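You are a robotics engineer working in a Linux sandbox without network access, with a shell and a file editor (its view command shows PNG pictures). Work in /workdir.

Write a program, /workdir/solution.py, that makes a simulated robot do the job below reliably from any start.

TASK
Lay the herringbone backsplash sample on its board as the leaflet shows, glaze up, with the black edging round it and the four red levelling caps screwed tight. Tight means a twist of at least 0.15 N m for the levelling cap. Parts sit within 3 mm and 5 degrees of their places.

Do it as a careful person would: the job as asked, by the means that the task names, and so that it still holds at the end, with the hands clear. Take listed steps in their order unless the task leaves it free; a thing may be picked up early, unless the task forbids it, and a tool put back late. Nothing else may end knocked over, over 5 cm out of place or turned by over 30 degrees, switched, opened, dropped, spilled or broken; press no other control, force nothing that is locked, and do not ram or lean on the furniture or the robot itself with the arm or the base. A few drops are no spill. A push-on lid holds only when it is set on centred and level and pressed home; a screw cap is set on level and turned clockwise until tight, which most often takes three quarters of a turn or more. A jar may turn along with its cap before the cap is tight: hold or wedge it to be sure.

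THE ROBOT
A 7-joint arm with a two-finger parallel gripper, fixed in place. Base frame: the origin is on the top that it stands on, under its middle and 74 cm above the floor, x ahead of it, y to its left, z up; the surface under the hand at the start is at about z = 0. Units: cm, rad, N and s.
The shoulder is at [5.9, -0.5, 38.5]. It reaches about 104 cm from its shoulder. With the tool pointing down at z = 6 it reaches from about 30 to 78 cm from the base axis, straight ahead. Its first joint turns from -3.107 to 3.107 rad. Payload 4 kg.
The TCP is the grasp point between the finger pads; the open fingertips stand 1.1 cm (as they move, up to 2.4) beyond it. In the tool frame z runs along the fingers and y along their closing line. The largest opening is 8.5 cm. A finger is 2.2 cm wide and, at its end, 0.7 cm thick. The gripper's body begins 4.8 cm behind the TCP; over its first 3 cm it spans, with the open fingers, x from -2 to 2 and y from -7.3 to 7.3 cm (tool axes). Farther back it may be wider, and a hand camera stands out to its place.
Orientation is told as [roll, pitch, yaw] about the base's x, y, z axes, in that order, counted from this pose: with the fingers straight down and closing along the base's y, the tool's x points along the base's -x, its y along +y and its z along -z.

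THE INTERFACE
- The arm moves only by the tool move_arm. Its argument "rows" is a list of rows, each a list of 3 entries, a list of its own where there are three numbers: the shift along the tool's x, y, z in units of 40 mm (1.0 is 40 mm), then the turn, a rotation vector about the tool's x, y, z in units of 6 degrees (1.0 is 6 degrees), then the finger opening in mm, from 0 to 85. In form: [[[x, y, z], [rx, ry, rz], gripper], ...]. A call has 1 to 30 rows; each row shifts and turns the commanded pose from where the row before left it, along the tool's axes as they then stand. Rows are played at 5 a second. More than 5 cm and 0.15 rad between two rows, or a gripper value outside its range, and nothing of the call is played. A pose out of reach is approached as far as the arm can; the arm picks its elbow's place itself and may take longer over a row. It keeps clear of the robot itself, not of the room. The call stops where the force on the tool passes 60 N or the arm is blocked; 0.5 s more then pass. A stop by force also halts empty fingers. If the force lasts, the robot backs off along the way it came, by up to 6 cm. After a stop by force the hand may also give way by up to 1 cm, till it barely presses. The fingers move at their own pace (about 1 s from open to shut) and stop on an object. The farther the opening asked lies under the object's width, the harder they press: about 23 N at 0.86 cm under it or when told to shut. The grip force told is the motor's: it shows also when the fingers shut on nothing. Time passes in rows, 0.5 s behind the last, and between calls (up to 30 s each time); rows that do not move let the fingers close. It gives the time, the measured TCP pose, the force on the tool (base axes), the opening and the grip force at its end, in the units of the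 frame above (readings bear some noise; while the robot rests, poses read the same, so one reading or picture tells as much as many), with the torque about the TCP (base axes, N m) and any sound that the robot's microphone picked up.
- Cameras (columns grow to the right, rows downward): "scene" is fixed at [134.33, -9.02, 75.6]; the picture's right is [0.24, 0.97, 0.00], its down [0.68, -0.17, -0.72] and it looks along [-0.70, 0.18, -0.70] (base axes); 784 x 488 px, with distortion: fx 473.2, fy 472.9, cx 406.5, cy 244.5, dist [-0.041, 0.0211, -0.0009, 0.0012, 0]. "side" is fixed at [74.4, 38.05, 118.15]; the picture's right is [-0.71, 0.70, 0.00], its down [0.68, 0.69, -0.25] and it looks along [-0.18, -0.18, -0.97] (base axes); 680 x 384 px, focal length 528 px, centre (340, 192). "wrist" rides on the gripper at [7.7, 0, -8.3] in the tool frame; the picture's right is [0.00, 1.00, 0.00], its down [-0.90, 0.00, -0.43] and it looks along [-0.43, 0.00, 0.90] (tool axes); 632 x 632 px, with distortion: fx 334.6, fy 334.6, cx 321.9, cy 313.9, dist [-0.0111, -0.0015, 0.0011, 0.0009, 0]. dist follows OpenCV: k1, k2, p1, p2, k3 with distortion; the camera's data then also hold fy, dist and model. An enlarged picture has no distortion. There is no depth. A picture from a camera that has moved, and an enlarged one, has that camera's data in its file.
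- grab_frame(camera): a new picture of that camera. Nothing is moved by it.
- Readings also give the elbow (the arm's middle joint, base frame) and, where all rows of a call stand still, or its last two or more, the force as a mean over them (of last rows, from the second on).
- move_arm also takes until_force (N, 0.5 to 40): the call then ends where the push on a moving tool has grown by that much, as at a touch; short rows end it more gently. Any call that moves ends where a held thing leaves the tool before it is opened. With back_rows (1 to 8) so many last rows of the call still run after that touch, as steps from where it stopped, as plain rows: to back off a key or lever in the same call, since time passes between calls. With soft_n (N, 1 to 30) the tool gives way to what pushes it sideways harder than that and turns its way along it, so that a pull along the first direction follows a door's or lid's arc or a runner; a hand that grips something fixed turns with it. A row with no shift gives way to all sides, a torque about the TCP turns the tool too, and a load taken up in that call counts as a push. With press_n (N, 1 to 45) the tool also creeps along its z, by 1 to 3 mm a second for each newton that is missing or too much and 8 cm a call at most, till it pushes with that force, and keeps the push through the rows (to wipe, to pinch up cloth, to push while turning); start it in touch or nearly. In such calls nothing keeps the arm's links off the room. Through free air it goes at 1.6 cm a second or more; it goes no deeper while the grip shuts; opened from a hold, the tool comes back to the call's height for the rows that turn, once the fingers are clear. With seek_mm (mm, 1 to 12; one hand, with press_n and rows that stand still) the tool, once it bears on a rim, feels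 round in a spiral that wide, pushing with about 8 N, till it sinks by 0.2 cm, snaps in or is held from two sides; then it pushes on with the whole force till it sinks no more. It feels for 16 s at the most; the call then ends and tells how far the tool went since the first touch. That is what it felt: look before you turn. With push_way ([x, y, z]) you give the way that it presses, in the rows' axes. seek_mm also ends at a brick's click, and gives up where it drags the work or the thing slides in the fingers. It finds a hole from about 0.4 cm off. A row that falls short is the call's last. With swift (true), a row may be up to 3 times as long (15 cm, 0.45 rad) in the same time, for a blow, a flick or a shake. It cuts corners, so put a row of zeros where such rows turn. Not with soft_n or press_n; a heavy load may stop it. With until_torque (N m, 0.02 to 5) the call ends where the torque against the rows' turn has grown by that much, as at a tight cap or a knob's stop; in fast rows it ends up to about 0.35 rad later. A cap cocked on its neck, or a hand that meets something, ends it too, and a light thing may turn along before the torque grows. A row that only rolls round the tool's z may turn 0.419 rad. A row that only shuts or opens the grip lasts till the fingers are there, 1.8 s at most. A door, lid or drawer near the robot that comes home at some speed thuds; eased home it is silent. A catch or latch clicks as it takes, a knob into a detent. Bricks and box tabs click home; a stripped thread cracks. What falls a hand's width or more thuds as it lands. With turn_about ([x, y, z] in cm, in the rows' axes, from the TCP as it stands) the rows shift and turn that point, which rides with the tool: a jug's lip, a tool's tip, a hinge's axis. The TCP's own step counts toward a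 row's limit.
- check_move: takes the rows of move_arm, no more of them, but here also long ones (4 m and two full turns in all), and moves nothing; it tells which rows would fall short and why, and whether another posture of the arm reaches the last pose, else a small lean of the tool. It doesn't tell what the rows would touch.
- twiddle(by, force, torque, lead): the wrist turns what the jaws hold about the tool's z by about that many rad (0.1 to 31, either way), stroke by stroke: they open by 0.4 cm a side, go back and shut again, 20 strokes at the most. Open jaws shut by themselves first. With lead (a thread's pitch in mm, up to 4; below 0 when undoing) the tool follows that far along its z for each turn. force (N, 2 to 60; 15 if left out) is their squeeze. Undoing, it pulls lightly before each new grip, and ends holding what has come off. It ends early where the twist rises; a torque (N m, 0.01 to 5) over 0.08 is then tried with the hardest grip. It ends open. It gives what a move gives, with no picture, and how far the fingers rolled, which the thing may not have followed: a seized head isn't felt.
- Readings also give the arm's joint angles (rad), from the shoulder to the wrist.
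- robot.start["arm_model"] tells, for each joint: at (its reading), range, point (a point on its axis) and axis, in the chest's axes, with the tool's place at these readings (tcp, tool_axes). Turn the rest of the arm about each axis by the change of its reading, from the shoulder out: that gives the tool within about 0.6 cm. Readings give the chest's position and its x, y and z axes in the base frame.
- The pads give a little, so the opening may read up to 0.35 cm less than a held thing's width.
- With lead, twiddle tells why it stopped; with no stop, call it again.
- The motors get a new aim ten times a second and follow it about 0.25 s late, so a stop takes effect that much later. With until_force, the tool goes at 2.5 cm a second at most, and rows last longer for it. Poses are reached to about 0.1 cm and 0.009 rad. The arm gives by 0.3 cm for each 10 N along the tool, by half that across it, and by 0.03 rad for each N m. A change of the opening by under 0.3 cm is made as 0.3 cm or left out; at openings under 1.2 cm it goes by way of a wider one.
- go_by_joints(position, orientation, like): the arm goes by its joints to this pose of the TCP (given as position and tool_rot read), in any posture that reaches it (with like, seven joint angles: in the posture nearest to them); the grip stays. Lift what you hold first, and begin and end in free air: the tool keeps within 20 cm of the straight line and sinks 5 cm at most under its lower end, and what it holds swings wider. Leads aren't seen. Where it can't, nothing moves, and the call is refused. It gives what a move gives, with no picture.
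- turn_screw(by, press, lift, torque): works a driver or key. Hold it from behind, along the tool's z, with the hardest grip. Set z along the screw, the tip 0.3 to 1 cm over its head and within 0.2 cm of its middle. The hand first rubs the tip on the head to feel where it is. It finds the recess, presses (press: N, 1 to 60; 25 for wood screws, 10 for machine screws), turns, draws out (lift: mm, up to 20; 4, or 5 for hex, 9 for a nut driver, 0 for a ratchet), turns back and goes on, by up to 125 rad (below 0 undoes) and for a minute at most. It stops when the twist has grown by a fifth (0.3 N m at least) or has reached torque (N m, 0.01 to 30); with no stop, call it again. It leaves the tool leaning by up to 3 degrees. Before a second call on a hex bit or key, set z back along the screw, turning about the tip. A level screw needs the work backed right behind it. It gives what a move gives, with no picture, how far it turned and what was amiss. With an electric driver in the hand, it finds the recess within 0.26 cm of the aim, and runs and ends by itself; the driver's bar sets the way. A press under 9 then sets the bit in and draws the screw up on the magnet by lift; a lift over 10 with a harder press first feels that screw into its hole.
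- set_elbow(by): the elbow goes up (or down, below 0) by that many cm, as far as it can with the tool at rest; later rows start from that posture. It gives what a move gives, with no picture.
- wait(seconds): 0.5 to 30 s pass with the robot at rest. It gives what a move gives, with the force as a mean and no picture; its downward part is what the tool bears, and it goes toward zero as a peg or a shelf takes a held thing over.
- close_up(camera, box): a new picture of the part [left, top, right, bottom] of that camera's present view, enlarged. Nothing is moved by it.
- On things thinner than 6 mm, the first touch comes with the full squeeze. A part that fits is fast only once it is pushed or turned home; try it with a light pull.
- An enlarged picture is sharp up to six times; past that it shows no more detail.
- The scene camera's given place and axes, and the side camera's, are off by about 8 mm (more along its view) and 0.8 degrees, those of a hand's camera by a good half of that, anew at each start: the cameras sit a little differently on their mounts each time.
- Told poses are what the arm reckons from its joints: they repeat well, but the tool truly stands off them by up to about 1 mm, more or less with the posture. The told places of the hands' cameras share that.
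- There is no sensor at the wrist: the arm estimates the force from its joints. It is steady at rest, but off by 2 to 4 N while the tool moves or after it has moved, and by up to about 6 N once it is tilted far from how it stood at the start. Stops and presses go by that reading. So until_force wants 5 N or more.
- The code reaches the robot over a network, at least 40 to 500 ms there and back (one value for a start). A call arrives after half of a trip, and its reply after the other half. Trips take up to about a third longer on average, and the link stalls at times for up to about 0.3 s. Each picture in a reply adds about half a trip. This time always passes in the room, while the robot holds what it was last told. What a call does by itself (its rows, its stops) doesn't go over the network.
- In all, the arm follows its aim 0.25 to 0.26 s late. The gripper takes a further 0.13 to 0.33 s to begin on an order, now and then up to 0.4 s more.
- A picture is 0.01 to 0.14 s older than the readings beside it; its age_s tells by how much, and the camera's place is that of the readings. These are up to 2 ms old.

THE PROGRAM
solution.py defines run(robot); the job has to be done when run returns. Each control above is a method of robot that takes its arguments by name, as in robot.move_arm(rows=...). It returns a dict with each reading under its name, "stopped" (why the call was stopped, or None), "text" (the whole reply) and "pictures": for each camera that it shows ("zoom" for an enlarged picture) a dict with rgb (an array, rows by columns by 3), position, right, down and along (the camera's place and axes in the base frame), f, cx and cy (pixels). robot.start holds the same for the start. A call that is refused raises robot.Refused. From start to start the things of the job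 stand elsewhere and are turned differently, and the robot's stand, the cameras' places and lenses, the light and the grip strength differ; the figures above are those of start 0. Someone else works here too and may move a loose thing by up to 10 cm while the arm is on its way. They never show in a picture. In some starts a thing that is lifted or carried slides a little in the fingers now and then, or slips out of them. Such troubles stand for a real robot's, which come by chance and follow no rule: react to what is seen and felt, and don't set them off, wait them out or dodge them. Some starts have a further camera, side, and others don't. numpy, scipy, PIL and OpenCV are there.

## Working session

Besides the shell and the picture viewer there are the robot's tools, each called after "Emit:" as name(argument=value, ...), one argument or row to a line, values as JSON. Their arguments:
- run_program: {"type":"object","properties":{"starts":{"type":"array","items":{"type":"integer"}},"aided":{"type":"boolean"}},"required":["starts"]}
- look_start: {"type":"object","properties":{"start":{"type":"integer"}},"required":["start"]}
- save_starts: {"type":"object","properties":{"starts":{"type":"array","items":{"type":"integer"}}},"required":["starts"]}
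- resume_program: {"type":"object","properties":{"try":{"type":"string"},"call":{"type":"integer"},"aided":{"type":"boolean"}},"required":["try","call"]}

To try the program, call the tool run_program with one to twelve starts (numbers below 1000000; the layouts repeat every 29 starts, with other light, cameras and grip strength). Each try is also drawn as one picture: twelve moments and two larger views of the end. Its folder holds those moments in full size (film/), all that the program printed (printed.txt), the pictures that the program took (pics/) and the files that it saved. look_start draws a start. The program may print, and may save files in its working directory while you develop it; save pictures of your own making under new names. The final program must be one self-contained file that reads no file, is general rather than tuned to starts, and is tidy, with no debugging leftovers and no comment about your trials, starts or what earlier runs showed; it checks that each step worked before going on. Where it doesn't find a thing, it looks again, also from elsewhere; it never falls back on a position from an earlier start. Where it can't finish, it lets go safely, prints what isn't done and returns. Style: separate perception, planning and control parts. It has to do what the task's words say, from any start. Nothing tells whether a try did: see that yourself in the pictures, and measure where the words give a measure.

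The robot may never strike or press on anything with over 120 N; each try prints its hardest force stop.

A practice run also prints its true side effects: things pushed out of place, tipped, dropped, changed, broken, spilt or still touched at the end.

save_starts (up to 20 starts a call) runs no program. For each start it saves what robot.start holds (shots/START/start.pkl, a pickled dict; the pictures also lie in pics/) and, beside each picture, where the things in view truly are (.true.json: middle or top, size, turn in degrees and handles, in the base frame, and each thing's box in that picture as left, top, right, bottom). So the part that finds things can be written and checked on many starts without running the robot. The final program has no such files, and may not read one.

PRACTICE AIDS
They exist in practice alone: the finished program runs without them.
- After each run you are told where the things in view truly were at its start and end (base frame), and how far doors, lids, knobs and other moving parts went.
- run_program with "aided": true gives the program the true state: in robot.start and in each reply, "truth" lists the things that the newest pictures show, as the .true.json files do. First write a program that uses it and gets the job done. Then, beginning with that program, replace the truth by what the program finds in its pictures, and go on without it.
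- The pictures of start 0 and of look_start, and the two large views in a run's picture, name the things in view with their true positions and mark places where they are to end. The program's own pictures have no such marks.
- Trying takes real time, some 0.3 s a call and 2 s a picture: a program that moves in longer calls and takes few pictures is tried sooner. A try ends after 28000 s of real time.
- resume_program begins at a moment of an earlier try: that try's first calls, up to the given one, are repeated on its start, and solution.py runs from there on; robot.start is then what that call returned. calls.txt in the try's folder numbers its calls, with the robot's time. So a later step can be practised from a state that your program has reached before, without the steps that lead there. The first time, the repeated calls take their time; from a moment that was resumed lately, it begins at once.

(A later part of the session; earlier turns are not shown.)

```bash
cd /workdir; cat src/a_kit.py src/b_perception.py
```

```text
"""Lays the herringbone backsplash sample: twelve tiles, three edgings and four levelling caps.

Lengths are in cm, angles in rad, forces in N. The parts of this file, in order: the kit, perception,
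planning, control, and the job that ties them together.
"""
import copy
import itertools
from contextlib import suppress
from dataclasses import dataclass, field, replace
from operator import itemgetter

import cv2
import numpy as np
from scipy.optimize import least_squares, minimize
from scipy.sparse import csr_matrix
from scipy.sparse.csgraph import dijkstra
from scipy.spatial import cKDTree
from scipy.spatial.transform import Rotation

# ======================================================================================================
# The kit, the leaflet's steps and the robot's measures
# ======================================================================================================

UP = np.array([0.0, 0.0, 1.0])
QUARTER = np.pi / 2


@dataclass(frozen=True)
class Kind:
    """A sort of part. Its own x runs along its length; its origin is the middle of its underside."""
    name: str
    shape: str
    colour: str
    length: float
    width: float
    height: float
    grip_width: float
    grip_height: float  # of the fingertips above the underside

    @property
    def turns(self):
        """The turns about the vertical that leave it looking the same."""
        count = 12 if self.shape == "cap" else 4 if self.length == self.width else 2
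        return 2 * np.pi * np.arange(count) / count


WHITE = Kind("white tile", "tile", "white", 10.3, 4.9, 1.0, 4.9, 0.3)
GREEN = Kind("green tile", "tile", "green", 10.3, 4.9, 1.0, 4.9, 0.3)
WHITE_HALF = Kind("white half tile", "tile", "white", 4.9, 4.9, 1.0, 4.9, 0.3)
GREEN_HALF = Kind("green half tile", "tile", "green", 4.9, 4.9, 1.0, 4.9, 0.3)
LONG_EDGING = Kind("long edging", "edging", "black", 30.3, 1.4, 1.5, 1.4, 0.35)
SHORT_EDGING = Kind("short edging", "edging", "black", 21.5, 1.4, 1.5, 1.4, 0.35)
CAP = Kind("levelling cap", "cap", "red", 3.56, 3.56, 2.87, 2.6, 0.95)
TILES = (WHITE, GREEN, WHITE_HALF, GREEN_HALF)

GLAZE_FOOT = 0.36  # how far down a tile's sides the glaze reaches
EDGING_SHOULDER = 1.15  # the height at which the contour of its rounded top shows
EDGING_PROFILE = ((0.7, 0), (0.7, 1.0), (0.495, 1.354), (0, 1.5), (-0.495, 1.354), (-0.7, 1.0), (-0.7, 0))
# The rolls with which an edging lies on one of its faces, counted the way round that is easier to undo.
EDGING_ROLLS = np.radians([0, 90, -90, 120, -120, 196.4, -196.4])
CAP_FLANGE = 0.5
CAP_LEAD_MM = 1.5
CAP_TIGHT = 0.15  # N m

# The board's frame has its origin in the middle of the tiled field, and y toward the long edging.
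PITCH = 5.4
BED = 1.6
TILE_TOP = BED + 1.0
RIM_TOP = 2.2
RIM_WIDTH = 0.9
RIM_INSIDE = np.array([15.21, 11.56])  # half sizes
RIM_MIDDLE = np.array([0.0, 0.95])
SPACER_HEIGHT = 1.9  # of a spacer's middle; its top is level with the rim's
SPACER_RADIUS = 0.9
STUD_TOP, STUD_RADIUS = 4.2, 0.25
STUDS = np.array([[-1.5, 1], [1.5, 1], [-1.5, -1], [1.5, -1]]) * PITCH


@dataclass(frozen=True)
class Place:
    """Where a part belongs, in the board's frame."""
    kind: Kind
    x: float
    y: float
    angle: float = 0.0

    def __str__(self):
        return f"{self.kind.name} at ({self.x:.1f}, {self.y:.1f}) on the board"


def cell(kind, column, row):
    """A tile's place; columns count from the left, rows from the long edging. White tiles lie across."""
    return Place(kind, (column - 2) * PITCH, (1.5 - row) * PITCH, QUARTER if kind is WHITE else 0.0)


LEAFLET_STEPS = (
    (cell(WHITE, 0, 1.5), cell(WHITE, 3, 2.5), cell(WHITE_HALF, 2, 3)),
    (cell(WHITE, 1, 0.5), cell(WHITE, 4, 1.5), cell(WHITE_HALF, 2, 0)),
    (cell(GREEN, 0.5, 3), cell(GREEN, 1.5, 2), cell(GREEN_HALF, 4, 3)),
    (cell(GREEN, 2.5, 1), cell(GREEN, 3.5, 0), cell(GREEN_HALF, 0, 0)),
    (Place(LONG_EDGING, 0, 11.75), Place(SHORT_EDGING, -14.45, 0.22, QUARTER),
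     Place(SHORT_EDGING, 14.45, 0.22, QUARTER)),
    tuple(Place(CAP, x, y) for x, y in STUDS),
)
PLACES = tuple(itertools.chain(*LEAFLET_STEPS))


def spacer_places():
    """A spacer sits on each cell edge that no tile spans, save along the side without edging."""
    spanned = [(p.x, p.y) for p in PLACES if p.kind in (WHITE, GREEN)]
    edges = [((c - 2.5) * PITCH, (1.5 - r) * PITCH) for r in range(4) for c in range(6)]
    edges += [((c - 2) * PITCH, (2 - r) * PITCH) for r in range(4) for c in range(5)]
    return np.array([(*e, SPACER_HEIGHT) for e in edges if not any(np.allclose(e, s) for s in spanned)])


SPACERS = spacer_places()

# The leaflet is an A3 sheet that leans back on a stand. Its print, from the middle of its lower edge:
# middle across and up, width, height, darkness.
SHEET_WIDTH, SHEET_HEIGHT, SHEET_LEAN, STAND_DEPTH = 42.0, 29.7, np.radians(30), 19.0
SHEET_PRINT = ((-0.3, 28.3, 38.5, 1.5, 0.5), (-15.1, 21.3, 7.4, 5.2, 0.65), (-5.1, 21.4, 7.4, 5.2, 0.2),
               (5.1, 21.4, 7.4, 5.2, 0.2), (15.1, 21.4, 7.4, 5.2, 0.35), (-15.1, 12.6, 7.4, 5.2, 0.4),
               (-5.1, 12.6, 7.4, 5.2, 0.45), (5.1, 12.6, 7.4, 5.2, 0.45), (-10.1, 4.6, 9.2, 6.4, 0.75),
               (10.1, 4.5, 9.0, 6.9, 0.75))

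# The robot's foot: a raised plate that bears the arm's column and a post.
PLATE_MIDDLE, PLATE_SIZE, PLATE_TOP = (0.0, 4.35), (24.0, 34.7), 10.2
COLUMN_RADIUS, POST, POST_RADIUS = 7.5, (-6.0, 17.0), 2.0

WIDEST = 8.5
FINGER_WIDTH, FINGER_THICKNESS = 2.2, 0.7


def fingertip(opening):
    """How far the fingertips stand beyond the TCP; their links swing on an arc as they open."""
    return np.sqrt(5.715 ** 2 - (opening / 2 - 0.55) ** 2) - 3.295


def wrap(angle):
    return (angle + np.pi) % (2 * np.pi) - np.pi


def direction(angle):
    return np.array([np.cos(angle), np.sin(angle), 0.0])


def box_corners(xs, ys, zs):
    return np.array(list(itertools.product(xs, ys, zs)), float)


@dataclass(frozen=True, eq=False)
class Frame:
    """A rigid pose: its axes as columns, and its origin."""
    axes: np.ndarray
    origin: np.ndarray

    @staticmethod
    def level(x, y, z=0.0, angle=0.0):
        c, s = np.cos(angle), np.sin(angle)
        return Frame(np.array([[c, -s, 0], [s, c, 0], [0, 0, 1.0]]), np.array([x, y, z], float))

    @property
    def angle(self):
        return float(np.arctan2(-self.axes[0, 1], self.axes[1, 1]))

    @property
    def lean(self):
        return float(np.arccos(np.clip(self.axes[2, 2], -1, 1)))

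    def __call__(self, points):
        return np.asarray(points, float) @ self.axes.T + self.origin

    def __mul__(self, other):
        return Frame(self.axes @ other.axes, self(other.origin))

    def local(self, points):
        return (np.asarray(points, float) - self.origin) @ self.axes

    def inverse(self):
        return Frame(self.axes.T, -self.origin @ self.axes)

    def nudged(self, change):
        """Shifted along, then turned about, its own axes: x, y, z and a rotation vector."""
        return self * Frame(Rotation.from_rotvec(change[3:]).as_matrix(), np.array(change[:3], float))


@dataclass(eq=False)
class Part:
    """A part where it was last seen."""
    kind: Kind
    frame: Frame
    score: float = 1.0  # how sure the sighting is; 0 once a view has not shown it there
    astray: bool = False  # it fell or missed its place, so it may lean or lie on other things
    failures: int = 0  # of attempts to move it
    roll: float = 0.0  # of an edging about its length, which its frame leaves out; None if it is not known

    @property
    def is_toppled(self):
        return self.frame.lean > 0.1 if self.kind is CAP else self.roll != 0

    @property
    def is_upturned(self):
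        return self.kind is CAP and self.frame.lean > 2.4

    @property
    def grip_width(self):
        """An upturned cap is taken by its flange, a rolled edging askew."""
        return CAP.width if self.is_upturned else self.kind.grip_width + 0.3 * (self.roll != 0)


def place_frame(board, place):
    return board * Frame.level(place.x, place.y, TILE_TOP if place.kind is CAP else BED, place.angle)


def part_corners(kind, margin=0.0):
    x, y = kind.length / 2 + margin, kind.width / 2 + margin
    return box_corners((-x, x), (-y, y), (0, kind.height))


def heights(kind, frame):
    """Of the corners of the box round a part."""
    return frame(part_corners(kind))[:, 2]


def rectangle_distance(frame, length, width, points):
    """Signed distance in plan from a rectangle about the frame's origin; below 0 inside."""
    excess = np.abs(frame.local(points)[..., :2]) - (length / 2, width / 2)
    return np.linalg.norm(np.maximum(excess, 0), axis=-1) + np.minimum(excess.max(axis=-1), 0)


def board_distance(board, points):
    return rectangle_distance(board * Frame.level(*RIM_MIDDLE), *2 * (RIM_INSIDE + RIM_WIDTH), points)


def part_distance(part, points):
    if part.kind is CAP:
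        return np.linalg.norm((points - part.frame(UP * CAP.height / 2))[..., :2], axis=-1) - CAP.width / 2
    return rectangle_distance(part.frame, part.kind.length, part.kind.width, points)


def cap_solids():
    """Points round a cap's flange, and round its body."""
    ring = np.array([direction(angle) for angle in np.linspace(0, 2 * np.pi, 20, endpoint=False)])
    return [np.vstack([ring * diameter / 2 + UP * z for z in ends])
            for diameter, ends in ((CAP.width, (0, CAP_FLANGE)), (CAP.grip_width, (CAP_FLANGE, CAP.height)))]


def edging_section(roll):
    """Points round an edging's section, at x = 0, as it lies with that roll."""
    points = Rotation.from_rotvec([roll, 0, 0]).apply([(0, y, z) for y, z in EDGING_PROFILE])
    return points - [0, (points[:, 1].min() + points[:, 1].max()) / 2, points[:, 2].min()]


def stand_corners(leaflet):
    """The leaflet's frame has its origin under the sheet's lower edge, and x toward the reader."""
    section = ((0, 0), (-SHEET_HEIGHT * np.sin(SHEET_LEAN), SHEET_HEIGHT * np.cos(SHEET_LEAN) + 0.2),
               (-STAND_DEPTH, 0))
    return leaflet([(x, y, z) for y in (-SHEET_WIDTH / 2, SHEET_WIDTH / 2) for x, z in section])


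# ======================================================================================================
# Perception
# ======================================================================================================

class View:
    """A picture, the camera that took it, and the pixels that are hidden by things near the camera."""

    def __init__(self, picture):
        self.rgb = np.asarray(picture["rgb"], np.float32)
        left, _, right = np.linalg.svd(np.column_stack([picture[k] for k in ("right", "down", "along")]))
        self.told = self.camera = Frame(left @ right, np.array(picture["position"], float))
        self.focal = np.array([picture["f"], picture.get("fy", picture["f"])])
        self.middle = np.array([picture["cx"], picture["cy"]]) - 0.5
        self.distortion = np.array(picture.get("dist", np.zeros(5)), float)
        self.open = np.full(self.rgb.shape[:2], 255, np.uint8)
        self.tool = None

    def project(self, points, camera=None):
        """Pixels and depths of points in the base frame."""
        x, y, depth = np.moveaxis((camera or self.camera).local(points), -1, 0)
        x, y = x / np.maximum(depth, 0.3), y / np.maximum(depth, 0.3)
        k1, k2, p1, p2, k3 = self.distortion
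        r2 = np.minimum(x * x + y * y, 2.5)
        gain = 1 + r2 * (k1 + r2 * (k2 + r2 * k3))
        cx, cy = np.clip(x, -1.5, 1.5), np.clip(y, -1.5, 1.5)
        bent = np.stack([x * gain + 2 * p1 * cx * cy + p2 * (r2 + 2 * cx * cx),
                         y * gain + p1 * (r2 + 2 * cy * cy) + 2 * p2 * cx * cy], axis=-1)
        return bent * self.focal + self.middle, depth

    def sample(self, points, blur=0.0):
        """The colours at points in the base frame, and whether each is in sight."""
        points = np.asarray(points, float)
        pixels, depth = self.project(points.reshape(len(points), -1, 3))
        pixels = np.where(depth[..., None] > 0.3, np.clip(pixels, -9, 9999), -9).astype(np.float32)
        rgb = cv2.GaussianBlur(self.rgb, (0, 0), blur) if blur > 0.3 else self.rgb
        colours = cv2.remap(rgb, pixels, None, cv2.INTER_LINEAR, borderMode=cv2.BORDER_REPLICATE)
        seen = cv2.remap(self.open, pixels, None, cv2.INTER_LINEAR) == 255
        return colours.reshape(points.shape), seen.reshape(points.shape[:-1])

    def without(self, *solids):
        """This view with the convex solids, given by their corners, masked out."""
        view = copy.copy(self)
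        view.open = self.open.copy()
        for corners in solids:
            local = self.camera.local(corners)
            near, far = local[local[:, 2] < 0.5], local[local[:, 2] >= 0.5]
            cuts = [a + (b - a) * (0.5 - a[2]) / (b[2] - a[2]) for a in near for b in far]
            if len(far):
                pixels = self.project(self.camera(np.vstack([far, *cuts])))[0]
                cv2.fillConvexPoly(view.open, cv2.convexHull(np.clip(pixels, -3e4, 3e4).astype(np.int32)), 0)
        return view


def hand_solids(opening):
    """The parts of the hand that the wrist camera sees, in the tool's frame, with a margin."""
    half, tip = opening / 2, fingertip(opening)
    solids = [box_corners((-3.9, 3.0), (-4.2, 4.2), (-9.0, -6.5))]
    for side in (-1, 1):
        pad = box_corners((-1.3, 1.3), (side * (half - 0.15), side * (half + 1.0)), (tip + 0.2, tip - 4.0))
        knuckle = box_corners((-1.7, 1.7), (side * (half - 0.2), side * (half + 3.2)), (tip - 3.6,))
        root = box_corners((-2.2, 2.2), (side * 0.6, side * 7.6), (-7.0,))
        solids += [pad, np.vstack([knuckle, root])]
    return solids


def shades(rgb):
    """Lightness, greenness and yellowness, as logarithms so that differences ignore the exposure."""
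    r, g, b = np.moveaxis(np.log(rgb + 12), -1, 0)
    return np.stack([(r + g + b) / 3, g - r, (r + g) / 2 - b], axis=-1)


class Plan:
    """A view redrawn from straight above, true to scale at one height."""

    def __init__(self, view, height, scale, centre=None, radius=None):
        above = view.camera.origin[2] - height
        ahead = view.camera.axes[:2, 2] * above * 0.5
        self.centre = view.camera.origin[:2] + ahead if centre is None else np.asarray(centre)[:2]
        self.scale, self.height = scale, height
        self.half = int((radius or min(1.3 * above, 64)) * scale)
        columns, rows = np.meshgrid(*[np.arange(2 * self.half + 1)] * 2)
        self.points = self.point(columns, rows)
        colours, self.seen = view.sample(self.points, blur=0.35 * view.focal[0] / above / scale)
        self.shades = shades(colours)

    def point(self, column, row, angle=0.0):
        """The place of a pixel of this plan, or of the plan as turned() gives it."""
        local = np.stack([column - self.half, row - self.half, 0 * np.asarray(row)], axis=-1) / self.scale
        return Frame.level(*self.centre, self.height, angle)(local)

    def turned(self, image, angle):
        """The image with the direction `angle` along its rows."""
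< truncated lines 353-833 >
...[0] - corner, -999, 999) * 16
                cv2.fillConvexPoly(drawn, cv2.convexHull(pixels.astype(np.int32)), 1, shift=4)
            total += ((drawn != red) & seen).sum() / red.sum() / len(patches)
        return total

    centre = least_squares(lambda point: np.ravel([view.project(point)[0] - middle for view, middle, *_ in patches]),
                           near).x
    on_board = board_distance(board, centre) < 0.5
    starts = [[np.array([*centre[:2], centre[2] - 0.9 * (lean > 2.4), way, lean]) for way in CAP.turns]
              for lean in (0.05, 0.6, 1.75, 3.1)]
    steps = np.vstack([np.zeros(5), np.diag([0.25, 0.25, 0.4, 0.4, 0.2])])
    best = min((minimize(mismatch, start, method="Nelder-Mead", options=dict(initial_simplex=start + steps, maxfev=300))
                for group in starts for start in sorted(group, key=mismatch)[:2]), key=lambda result: result.fun)
    x, y, z, way, lean = best.x
    return frame_of((x, y, z, way + np.pi * (wrap(lean) < 0), abs(wrap(lean)))) if best.fun < 0.3 else None


def end_matches(view, edging, sign):
    """For each roll, how well the outline of an edging's far end lies on the edges in an enlarged view of it."""
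    end = edging.frame * Frame.level(sign * edging.kind.length / 2, 0)
    scale = view.focal[0] / view.project(end.origin)[1]
    light = cv2.GaussianBlur(shades(view.rgb)[..., 0], (0, 0), 0.02 * scale)
    slopes = np.dstack([cv2.Sobel(light, cv2.CV_32F, *order) for order in ((1, 0), (0, 1))]) * scale / 8
    shifts = box_corners(*[np.arange(-0.7, 0.71, 0.02)] * 2, (0,))[:, None, :2] * scale
    for roll in EDGING_ROLLS:
        section = edging_section(roll)
        corners = view.project(end(np.vstack([section, section - [sign * 0.6, 0, 0]])))[0]
        hull = cv2.convexHull(corners.astype(np.float32), returnPoints=False)[:, 0]
        points, ways = [], []
        for first, second in zip(hull, np.roll(hull, -1)):
            if min(first, second) < len(section):
                side = corners[second] - corners[first]
                count = int(round(np.linalg.norm(side) / scale / 0.04))
                points += [corners[first] + side * (step + 0.5) / count for step in range(count)]
                ways += [complex(*side) / np.linalg.norm(side)] * count
        found = cv2.remap(slopes, (shifts + points).astype(np.float32), None, cv2.INTER_LINEAR) @ [1, 1j] / ways
        strength = np.maximum(np.abs(found.imag) - 3 * np.abs(found.real), 0)
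        yield (strength / (strength + 1.5)).mean(axis=1).max()


def edging_roll(views, edging):
    """How far an edging has rolled, from views of its end at -x and of its end at +x; None if they don't tell."""
    scores = np.mean([list(end_matches(view, edging, sign)) for view, sign in zip(views, (-1, 1))], axis=0)
    return EDGING_ROLLS[np.argmax(scores)] if scores.max() > 0.4 else None


def fit_held(view, kind, expected):
    """The frame of a tile or cap between the fingers: as expected, unless it has clearly slid along them or tipped."""
    hold, eye = expected.inverse() * view.tool, expected.local(view.camera.origin)
    pivot = Frame.level(*hold([0, 0, fingertip(kind.grip_width) - 0.35]), hold.angle + np.pi)
    outline = cap_outline(eye) if kind is CAP else box_outline(kind, eye, held=True)
    pieces = [(pivot.local(points), normal @ pivot.axes) for points, normal in outline]

    def fit(spread, searched):
        return fit_outline(view, pieces, kind.colour, expected * pivot, spread, searched)

    best = replace(fit((0.2, 0.05, 0.15, 0.002, 0.015, 0.005), (0, 2)), frame=expected * pivot)
    for along in (1.5, 4.0):
        moved = fit((along, 0.1, 0.1, 0.02, 0.25 if kind.length > kind.width else 0.05, 0.02), (0, 4))
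        if moved.support > max(best.support + 0.15, 0.7):
            best = moved
    return best.frame * pivot.inverse()


def is_in_place(view, part):
    """Whether a laid part shows where it belongs."""
    if part.kind.shape == "edging":
        line = np.outer(np.linspace(-0.48, 0.48, 30) * part.kind.length, (1, 0, 0)) + UP * EDGING_SHOULDER
        colours, seen = view.sample(part.frame(line[:, None] + np.outer((-0.4, 0, 0.4), (0, 1, 0))))
        dark = colours.max(axis=2).min(axis=1) < 70
        return seen[:, 1].mean() > 0.3 and dark[seen[:, 1]].mean() > 0.85
    fit = fit_resting(view, part.kind, part.frame, 0.5)
    return fit.support > 0.5 and np.linalg.norm(fit.frame.origin - part.frame.origin) < 0.3


# --------------------------------------------------------------------------- board, leaflet and table

def find_board(views, former=None):
    """The board's frame from its wooden rim, or None. Its former frame, else the spacers, tell the way round.

    Before the camera is calibrated, the board may seem to lie somewhat nearer or farther than it does.
    """
    best, nearnesses = None, (0,) if former else (0, -1.5, 1.5, -3, 3)
    for told, nearer in itertools.product(views, nearnesses):
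        view = copy.copy(told)
        view.camera = told.camera.nudged([0, 0, nearer, 0, 0, 0])
        plan = Plan(view, RIM_TOP, 2)
        warmth = np.ascontiguousarray(plan.shades[..., 2] - plan.shades[..., 1], np.float32)
        warmth = cv2.morphologyEx(warmth, cv2.MORPH_TOPHAT, plan.disc(3))
        warmth = (np.clip(warmth / 0.25, 0, 1) * plan.seen).astype(np.float32)
        x, y = RIM_INSIDE + RIM_WIDTH / 2
        candidates = []
        for angle in np.radians(np.arange(0, 180, 3)):
            turned = plan.turned(warmth, angle)
            long = plan.mean(cv2.dilate(turned, np.ones((3, 1))), 2 * x, 0)
            short = plan.mean(cv2.dilate(turned, np.ones((1, 3))), 0, 2 * y)
            strips = [plan.shifted(long, 0, sign * y) for sign in (-1, 1)]
            strips += [plan.shifted(short, sign * x, 0) for sign in (-1, 1)]
            score = (np.min(strips, axis=0) + np.mean(strips, axis=0)) / 2 - plan.mean(turned, 2 * x - 3, 2 * y - 3)
            candidates += plan.peaks(score, 0.35, angle)
        for _, middle in best_apart(candidates, 10, 10)[:3]:
            fit = fit_board(view, middle * Frame.level(*-RIM_MIDDLE), 1.2)
            if fit.support > 0.6 and fit.sighted > 0.6:
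                other = fit.frame * Frame.level(*2 * RIM_MIDDLE, 0, np.pi)
                likely = [np.mean(shades(view.sample(b(SPACERS))[0])[:, 2]) for b in (fit.frame, other)]
                score = fit.support * fit.sighted + abs(likely[0] - likely[1])
                if former:
                    likely = [np.cos(b.angle - former.angle) for b in (fit.frame, other)]
                if best is None or score > best[0]:
                    best = score, (fit.frame, other)[int(np.argmax(likely))]


def spacer_pixels(view, board):
    """The middles of the yellow patches on the bare board."""
    def yellowness(rgb):
        r, g, b = np.moveaxis((rgb + 3) / (np.median(bed[seen], axis=0) + 3), -1, 0)
        return (r - b) / (r + b) * (g > 0.55 * r) * (r > 0.2)

    bed, seen = view.sample(board(box_corners(np.arange(-12, 12, 0.2), np.arange(-9, 9, 0.2), (BED,))))
    if seen.mean() < 0.15:
        return np.zeros((0, 2))
    yellow = yellowness(view.rgb) > 0.6 * np.percentile(yellowness(bed[seen]), 98)
    count, labels, stats, middles = cv2.connectedComponentsWithStats(yellow.astype(np.uint8))
    cut = set(labels[cv2.erode(view.open, np.ones((5, 5)), borderValue=0) == 0])
    scale = view.focal[0] / view.camera.origin[2]
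    return np.array([middles[i] for i in range(1, count)
                     if i not in cut and 0.15 < stats[i, cv2.CC_STAT_AREA] / scale ** 2 < 3]).reshape(-1, 2)


def calibrate(views, board):
    """The wrist camera's mounting error and the board's frame, from the spacers in several views.

    Also gives the number of spacers that agree with the result.
    """
    def residuals(values, pairs):
        frame = board * Frame.level(values[6], values[7], 0, values[8])
        misses = [values[:6] / [0.5, 0.5, 0.5, 0.01, 0.01, 0.01] * 0.02]
        for view, (spacers, pixels) in zip(views, pairs):
            drawn, depth = view.project(frame(spacers), view.told.nudged(values[:6]))
            misses.append(((drawn - pixels) * depth[:, None] / view.focal * np.minimum(1, 20 / depth[:, None])).ravel())
        return np.concatenate(misses)

    def match(values, tolerance):
        frame, pairs = board * Frame.level(values[6], values[7], 0, values[8]), []
        for view, pixels in zip(views, patches):
            drawn, depth = view.project(frame(SPACERS), view.told.nudged(values[:6]))
            pixels = np.vstack([pixels, [[1e5, 1e5]]])
            gaps = np.linalg.norm(drawn[:, None] - pixels, axis=2) * depth[:, None] / view.focal[0]
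            near = gaps.min(axis=1) < tolerance
            pairs.append((SPACERS[near], pixels[gaps.argmin(axis=1)[near]]))
        return pairs

    def solve(values):
        for tolerance, noise in ((1.9, 0.2), (0.8, 0.05), (0.25, 0.03)):
            pairs = match(values, tolerance)
            values = least_squares(residuals, values, args=(pairs,), loss="soft_l1", f_scale=noise).x
        return sum(len(spacers) for spacers, _ in match(values, 0.1)), values

    patches = [spacer_pixels(view, board) for view in views]
    guesses = [np.zeros(9)] + [1.8 * sign * np.eye(9)[index] for index in (2, 6, 7) for sign in (-1, 1)]
    best = max(map(solve, guesses), key=itemgetter(0))
    other_way_round = solve(best[1] + np.pi * np.eye(9)[8])  # only the row by the long edging tells them apart
    agreeing, values = max(best, other_way_round, key=itemgetter(0))
    return values[:6], board * Frame.level(values[6], values[7], 0, values[8]), agreeing


def find_leaflet(views, board):
    """The leaflet's frame, by matching the coarse look of its print in the views; or None."""
    across, up = np.meshgrid(np.arange(-20.25, 21, 1.5), np.arange(0.75, 29.5, 1.5))
    ink = sum(darkness * np.clip((w / 2 - np.abs(across - x)) / 1.5 + 0.5, 0, 1)
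              * np.clip((h / 2 - np.abs(up - y)) / 1.5 + 0.5, 0, 1) for x, y, w, h, darkness in SHEET_PRINT).ravel()
    sheet = np.stack([-up * np.sin(SHEET_LEAN), across, 0.2 + up * np.cos(SHEET_LEAN)], axis=-1).reshape(-1, 3)

    def likeness(poses, stride):
        c, s = np.cos(poses[:, 2:]), np.sin(poses[:, 2:])
        x, y, z = sheet[::stride].T
        points = np.stack([poses[:, :1] + c * x - s * y, poses[:, 1:2] + s * x + c * y, z + 0 * c], axis=-1)
        total = np.zeros(len(poses))
        for view in views:
            colours, seen = view.sample(points, blur=view.focal[0] * 0.006)
            count = seen.sum(axis=1, keepdims=True) + 1e-6
            light, paper = [(v - (v * seen).sum(axis=1, keepdims=True) / count) * seen
                            for v in (colours.mean(axis=2), -ink[None, ::stride])]
            norm = np.sqrt(((light ** 2).sum(axis=1) + 100 * count[:, 0]) * (paper ** 2).sum(axis=1)) + 1e-6
            total += np.maximum((light * paper).sum(axis=1) / norm, 0) ** 2 * seen.mean(axis=1)
        return total

    steps = np.arange(-45, 46, 2.0)
    poses = np.array([(*(board.origin[:2] + (x, y)), np.arctan2(-y, -x) + turn) for x in steps for y in steps
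                      if 12 < np.hypot(x, y) < 46 for turn in np.radians(np.arange(-50, 51, 10))])
    scores = np.concatenate([likeness(chunk, 3) for chunk in np.array_split(poses, 8)])
    poses = poses[np.argsort(-scores)[:12]]
    around = np.array(list(itertools.product((-1, 0, 1), repeat=3))) * [1, 1, 0.08]
    for size in (1.0, 1.0, 0.5, 0.5, 0.25, 0.25):
        tried = poses[:, None] + around * size
        scores = likeness(tried.reshape(-1, 3), 1).reshape(len(poses), -1)
        poses = tried[np.arange(len(poses)), scores.argmax(axis=1)]
    x, y, angle = poses[np.argmax(scores.max(axis=1))]
    return Frame.level(x, y, 0, angle) if scores.max() > 0.2 else None


def bare_table(plan, beside):
    """The plain areas of a plan that adjoin the parts and have the shade of what lies beside these."""
    if (beside & plan.seen).sum() < 200:
        return np.zeros_like(beside)
    off = plan.shades - np.median(plan.shades[beside & plan.seen], axis=0)
    rough = cv2.morphologyEx(off.astype(np.float32), cv2.MORPH_GRADIENT, np.ones((3, 3))).max(axis=2)
    plain = (plan.seen & (rough < 0.12) & (np.abs(off[..., 1:]).max(axis=2) < 0.1)
             & (off[..., 0] > -0.45) & (off[..., 0] < 0.25))
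    plain = cv2.morphologyEx(plain.astype(np.uint8), cv2.MORPH_OPEN, np.ones((3, 3)))
    count, labels = cv2.connectedComponents(plain, connectivity=4)
    touching = np.bincount(labels[beside], minlength=count) > 40
    return touching[labels] & (labels > 0)


def convex_area(mask):
    mask = mask.astype(np.uint8)
    return cv2.fillConvexPoly(np.zeros_like(mask), cv2.convexHull(cv2.findNonZero(mask)), 1)


class Table:
    """Where the table top was seen bare or under a part, and where tall things may stand on it."""
    LOW = 5.0  # a spot counts as free of tall things if the table shows through the air this high above it
    OWN_RADIUS = 27.0  # round the robot's middle, for its foot and the shadow of that

    def __init__(self, views, board, leaflet, parts):
        plans = [Plan(view, 0, 2, board.origin, 85) for view in views]
        self.plan, points = plans[0], plans[0].points
        gaps = np.min([board_distance(board, points)] + [part_distance(p, points) for p in parts], axis=0)
        under, beside = gaps < 1.0, (gaps > 1.0) & (gaps < 2.5)
        bare = [bare_table(plan, beside) for plan in plans]
        votes = np.sum(bare, axis=0) + 2 * under
        top = cv2.morphologyEx((votes > 0).astype(np.uint8), cv2.MORPH_CLOSE, self.plan.disc(3))
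        clutter = cv2.erode(convex_area(top), self.plan.disc(6)) * (1 - top)
        for view, plan, shown in zip(views, plans, bare):
            eye = view.camera.origin
            behind = eye + (points - eye) * eye[2] / (eye[2] - self.LOW)
            clutter *= ~self._read(shown | (under & plan.seen), behind)
        stand = rectangle_distance(leaflet * Frame.level(-STAND_DEPTH / 2, 0), STAND_DEPTH, SHEET_WIDTH, points)
        clutter *= (stand > 6) & (np.linalg.norm(points, axis=-1) > self.OWN_RADIUS)
        clutter = cv2.morphologyEx(clutter, cv2.MORPH_OPEN, self.plan.disc(4.5))
        self.inset = cv2.distanceTransform(top * convex_area(votes > 1), cv2.DIST_L2, 3) / self.plan.scale
        self.from_clutter = np.minimum(cv2.distanceTransform(1 - clutter, cv2.DIST_L2, 3) / self.plan.scale, 50)

    def _read(self, image, points):
        index = np.rint((np.asarray(points)[..., :2] - self.plan.centre) * self.plan.scale) + self.plan.half
        index = np.clip(index.astype(int), 0, 2 * self.plan.half)
        return image[index[..., 1], index[..., 0]]

    def room(self, points):
        """How far the points are inside the known table top."""
        return self._read(self.inset, points)

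    def clutter_distance(self, points):
        return self._read(self.from_clutter, points)
```

```bash
cd /workdir; sed -n 88,340p src/b_perception.py
```

```text
        local = np.stack([column - self.half, row - self.half, 0 * np.asarray(row)], axis=-1) / self.scale
        return Frame.level(*self.centre, self.height, angle)(local)

    def turned(self, image, angle):
        """The image with the direction `angle` along its rows."""
        turn = Frame.level(0, 0, 0, angle).axes[:2, :2]
        matrix = np.column_stack([turn, self.half - turn @ [self.half, self.half]])
        return cv2.warpAffine(image, matrix, image.shape[:2], flags=cv2.INTER_LINEAR | cv2.WARP_INVERSE_MAP)

    def shifted(self, image, along, across):
        """At each pixel, the image's value that many cm further on."""
        return np.roll(image, (-round(across * self.scale), -round(along * self.scale)), axis=(0, 1))

    def mean(self, image, along, across):
        return cv2.blur(image, (int(along * self.scale) | 1, int(across * self.scale) | 1))

    def disc(self, diameter):
        return cv2.getStructuringElement(cv2.MORPH_ELLIPSE, (int(diameter * self.scale) | 1,) * 2)

    def peaks(self, score, least, angle):
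        """(score, frame on the table) for each local maximum of a turned score image."""
        rows, columns = np.nonzero((score > least) & (score >= cv2.dilate(score, np.ones((7, 7)))))
        return [(float(score[r, c]), Frame.level(*self.point(c, r, angle)[:2], 0, angle))
                for r, c in zip(rows, columns)]


def best_apart(candidates, length, width):
    """Of (score, frame) pairs, the best ones whose middles lie outside each other's rectangle."""
    kept = []
    for score, frame in sorted(candidates, key=itemgetter(0), reverse=True):
        if all(rectangle_distance(other, length, width, frame.origin) > 0 for _, other in kept):
            kept.append((score, frame))
    return kept


# ------------------------------------------------------------------------------------------ outlines

def edge_strength(colour, step):
    """How much an RGB step from inside to outside looks like the edge of a thing of that colour."""
    r, g, b = np.moveaxis(step, -1, 0)
    light = (r + g + b) / 3
    if colour == "white":
        return np.maximum(-light, 0.3 * light)
    if colour == "green":
        return 1.5 * np.maximum(r - g, 0) + 0.4 * np.abs(light)
    if colour == "red":
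        return np.maximum(g - r, 0)
    if colour == "black":
        return np.maximum(light, 0)
    return np.maximum(b - r, 0) + 0.5 * np.maximum(-light, 0)


def side_pieces(start, end, normal, count):
    """A straight edge as `count` pieces of sample points, each with its outward normal."""
    share = (np.arange(count)[:, None] + np.linspace(0.1, 0.9, 7)) / count
    points = np.asarray(start, float) + share[..., None] * np.subtract(end, start)
    return [(piece, np.array(normal, float)) for piece in points]


def box_outline(kind, eye, held=False):
    """An edging's contour or a tile's top face, for an eye given in the part's frame.

    On a held tile, the edge that stands out toward the eye is the one where its glaze ends.
    """
    half, pieces = np.array([kind.length, kind.width]) / 2, []
    foot = 0.05 if kind.shape == "edging" else GLAZE_FOOT if held else kind.height - 0.07
    for axis, sign in itertools.product((0, 1), (-1, 1)):
        normal, along = np.eye(3)[axis] * sign, np.eye(3)[1 - axis]
        shoulder = EDGING_SHOULDER if kind.shape == "edging" and axis == 1 else kind.height - 0.07
        middle = normal * half[axis] + UP * (foot if eye @ normal > half[axis] else shoulder)
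        span = along * (half[1 - axis] - 0.35)
        count = int(np.clip(round(half[1 - axis] * 1.2), 2, 8))
        pieces += side_pieces(middle - span, middle + span, normal, count)
    return pieces


def cap_outline(eye):
    """The contour of a cap: its flange where the body leaves it free, and the far rim of its top."""
    def off_axis(point, height):
        return np.linalg.norm((eye + (point - eye) * (height - eye[2]) / (point[2] - eye[2]))[:2])

    pieces, body, flange = [], CAP.grip_width / 2 - 0.03, CAP.width / 2
    for angle in np.linspace(0, 2 * np.pi, 24, endpoint=False):
        normal = direction(angle)
        arc = np.array([direction(angle + a) for a in np.linspace(-0.1, 0.1, 7)])
        low = arc * flange + UP * (0.03 if eye @ normal > flange else CAP_FLANGE)
        if min(off_axis(low[3], z) for z in np.linspace(0.7, CAP.height, 8)) > body + 0.1:
            pieces.append((low, normal))
        top = arc * body + UP * CAP.height
        if eye @ normal < body and off_axis(top[3], CAP_FLANGE) > flange + 0.15:
            pieces.append((top, normal))
    return pieces


def rim_outline(eye):
    """Of each strip of the board's rim, the upper edge that is turned away from the eye."""
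    middle, pieces = np.array([*RIM_MIDDLE, RIM_TOP - 0.03]), []
    for axis, sign in itertools.product((0, 1), (-1, 1)):
        outward, along = np.eye(3)[axis] * sign, np.eye(3)[1 - axis] * RIM_INSIDE[1 - axis]
        beyond = (eye - middle) @ outward - RIM_INSIDE[axis] - RIM_WIDTH / 2
        edge = middle + outward * (RIM_INSIDE[axis] + (RIM_WIDTH if beyond < 0 else 0))
        if abs(beyond) < 1.3 * (eye[2] - RIM_TOP):
            pieces += side_pieces(edge - along, edge + along, outward * (1 if beyond < 0 else -1), 10)
    return pieces


@dataclass
class Fit:
    frame: Frame
    support: float  # the share of the outline in sight that was found where the frame puts it
    sighted: float  # the share of the outline in sight


def fit_outline(view, pieces, colour, frame, spread, searched=(0, 1, 5)):
    """Moves a frame till the outline lies on the picture's edges.

    `spread` tells how far each of its six freedoms may be off. Those in `searched` are tried out on a
    grid first; a robust least-squares fit of all of them follows.
    """
    if len(pieces) < 4:
        return Fit(frame, 0.0, 0.0)
    points, normals = (np.array(part) for part in zip(*pieces))
    spread, change = np.array(spread, float), np.zeros(6)
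    for searching in (True, False):
        now = frame.nudged(change)
        world, outward, middles = now(points), normals @ now.axes.T, points.mean(axis=1)
        pixels = view.project(now(middles))[0]
        across = (view.project(world[:, -1])[0] - view.project(world[:, 0])[0])[:, ::-1] * [1, -1]
        per_cm = ((view.project(now(middles) + 0.02 * outward)[0] - pixels) * across).sum(axis=1) / 0.02
        across /= np.where(np.abs(per_cm) < 1e-6, 1e-6, per_cm)[:, None]
        slopes = np.stack([((view.project(frame.nudged(change + 1e-3 * unit)(middles))[0] - pixels)
                            * across).sum(axis=1) / 1e-3 for unit in np.eye(6)], axis=1)
        slopes = np.clip(slopes, -25, 25)
        grain = float(np.clip(np.median(np.linalg.norm(across, axis=1)), 0.04, 0.3))
        step, reach = grain / 2, 0.2 + 4 * grain
        if searching:
            reach += np.percentile(np.abs(slopes[:, searched]) @ spread[list(searched)], 90)
        offsets = np.arange(-round(reach / step), round(reach / step) + 1) * step
        colours, seen = view.sample(world[:, None] + offsets[None, :, None, None] * outward[:, None, None])
        profile, seen = colours.mean(axis=2), seen.all(axis=2)
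        rise = sum(np.roll(profile, -k, axis=1) - np.roll(profile, k, axis=1) for k in (1, 2, 3)) / 3
        strength = edge_strength(colour, rise) / (profile.mean(axis=(1, 2))[:, None] + 30)
        seen = cv2.erode(seen.astype(np.uint8), np.ones((1, 7)), borderValue=0) > 0
        strength = (strength * seen).astype(np.float32)
        rows, window, start = np.arange(len(points)), 0.06 + 1.5 * grain, np.zeros(6)
        if searching:
            start, coarseness = search_grid(strength, step, slopes, spread, searched)
            window += coarseness
        expected = slopes @ start
        nearby = np.abs(offsets - expected[:, None]) <= window
        peak = np.clip(np.argmax(strength * nearby, axis=1), 1, len(offsets) - 2)
        before, at, after = (strength[rows, peak + k] for k in (-1, 0, 1))
        found = offsets[peak] + step * np.clip((after - before) / (2 * (2 * at - before - after) + 1e-6), -1, 1)
        sighted = (seen | ~nearby).all(axis=1) & nearby.any(axis=1)
        usable = sighted & (at > 0.035) & (at >= np.maximum(before, after))
        noise, move = 0.02 + 0.5 * grain, start
        for _ in range(8):
            weights = usable / (noise ** 2 + (found - slopes @ move) ** 2)
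            prior = 1 / np.maximum(spread, 1e-5) ** 2
            move = np.linalg.solve(slopes.T * weights @ slopes + np.diag(prior),
                                   slopes.T * weights @ found - prior * change)
        change = change + move
    agreeing = usable & (np.abs(found - slopes @ move) < 0.05 + grain)
    return Fit(frame.nudged(change), agreeing.sum() / max(sighted.sum(), 4), sighted.mean())


def search_grid(strength, step, slopes, spread, searched):
    """The change of the searched freedoms that puts most of an outline on edges, and the grid's pitch."""
    sway = np.percentile(np.abs(slopes), 90, axis=0) * spread
    pitch = max(2 * step, sway[list(searched)].max() / 12)
    axes = [np.linspace(-1, 1, 2 * int(np.ceil(sway[i] / pitch)) + 1) * spread[i] if i in searched else [0.0]
            for i in range(6)]
    grid = np.stack(np.meshgrid(*axes), axis=-1).reshape(-1, 6)
    votes = cv2.dilate(strength / (strength + 0.2), np.ones((1, int(1.5 * pitch / step) | 1)))
    index = np.clip(np.rint(grid @ slopes.T / step).astype(int) + votes.shape[1] // 2, 0, votes.shape[1] - 1)
    score = votes[np.arange(len(votes)), index].mean(axis=1)
    score -= 0.01 * np.linalg.norm(grid / np.maximum(spread, 1e-5), axis=1)
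    return grid[np.argmax(score)], pitch


def fit_part(view, kind, frame, spread, searched=(0, 1, 5)):
    eye = frame.local(view.camera.origin)
    pieces = cap_outline(eye) if kind is CAP else box_outline(kind, eye)
    return fit_outline(view, pieces, kind.colour, frame, spread, searched)


def fit_resting(view, kind, frame, slack):
    """Fits a part that lies level, up to `slack` from the frame."""
    turn = 0.0 if kind is CAP else min(0.12, 2 * slack / kind.length)
    return fit_part(view, kind, frame, (slack, slack, 0, 0, 0, turn))


def fit_board(view, board, slack):
    pieces = rim_outline(board.local(view.camera.origin))
    return fit_outline(view, pieces, "wood", board, (slack, slack, 0, 0, 0, slack / 25))


def board_is_at(view, board):
    """Whether what a view shows of the rim is where the frame puts it."""
    fit = fit_board(view, board, 0.5)
    shift = np.linalg.norm(fit.frame.origin - board.origin)
    return fit.sighted < 0.12 or (fit.support > 0.45 and shift < 0.25)


# --------------------------------------------------------------------------------------------- parts

def face_and_ground(view, kind, frame):
    """The shades on a part's top, and the median shade of what lies round it."""
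    x, y = np.meshgrid(np.linspace(-1, 1, 15), np.linspace(-1, 1, 9))
    half = np.array([kind.length / 2, kind.width / 2, 0])
    grid = np.stack([x, y, 0 * x], axis=-1).reshape(-1, 3)
    face, on_face = view.sample(frame(grid * (half - [0.3, 0.3, 0]) + UP * kind.height))
    ring = grid[np.abs(grid).max(axis=1) == 1] * (half + [1.0, 1.0, 0])
    ground, on_ground = view.sample(frame(ring))
    if on_face.mean() < 0.4 or on_ground.mean() < 0.3:
        return None, None
    return shades(face[on_face]), np.median(shades(ground[on_ground]), axis=0)


def is_grey(shade):
    return abs(shade[1]) < 0.22 and abs(shade[2]) < 0.28 and shade[0] > 3.5


def is_red(shade):
    return (shade[..., 1] < -0.5) & (shade[..., 2] < -0.85 * shade[..., 1])


def tile_colour(view, kind, frame):
    """'green', 'white' or None. Glare can make a green tile look white, never the other way round."""
    face, ground = face_and_ground(view, kind, frame)
    if face is None:
        return None
    greenness = face[:, 1] - np.clip(ground[1], -0.08, 0.1)
    if np.percentile(greenness, 85) > 0.13 and np.percentile(greenness, 15) > -0.12:
        return "green"
    lighter = np.percentile(face[:, 0], 25) - ground[0]
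    return "white" if lighter > 0.08 and is_grey(np.median(face, axis=0)) else None


def find_tiles(view, **region):
    """Tiles that lie at z = 0, found as rectangles of edges."""
    plan = Plan(view, 0.9, 4, **region)
    layers = np.ascontiguousarray(plan.shades[..., :2], np.float32)
    seen = cv2.erode(plan.seen.astype(np.float32), np.ones((3, 3)))
    slopes = [cv2.Sobel(layers, cv2.CV_32F, *order) / 4 * seen[..., None] for order in ((1, 0), (0, 1))]
    candidates = {WHITE: [], WHITE_HALF: []}
    for angle in np.radians(np.arange(0, 180, 6)):
        c, s = np.cos(angle), np.sin(angle)
        along = np.linalg.norm(slopes[0] * c + slopes[1] * s, axis=2).astype(np.float32)
        across = np.linalg.norm(slopes[1] * c - slopes[0] * s, axis=2).astype(np.float32)
        excess = plan.turned(along - across, angle)
        ends, sides = np.maximum(excess, 0), np.maximum(-excess, 0)
        ends = plan.mean(cv2.dilate(ends / (ends + 0.07), np.ones((1, 3))), 0, 4)
```

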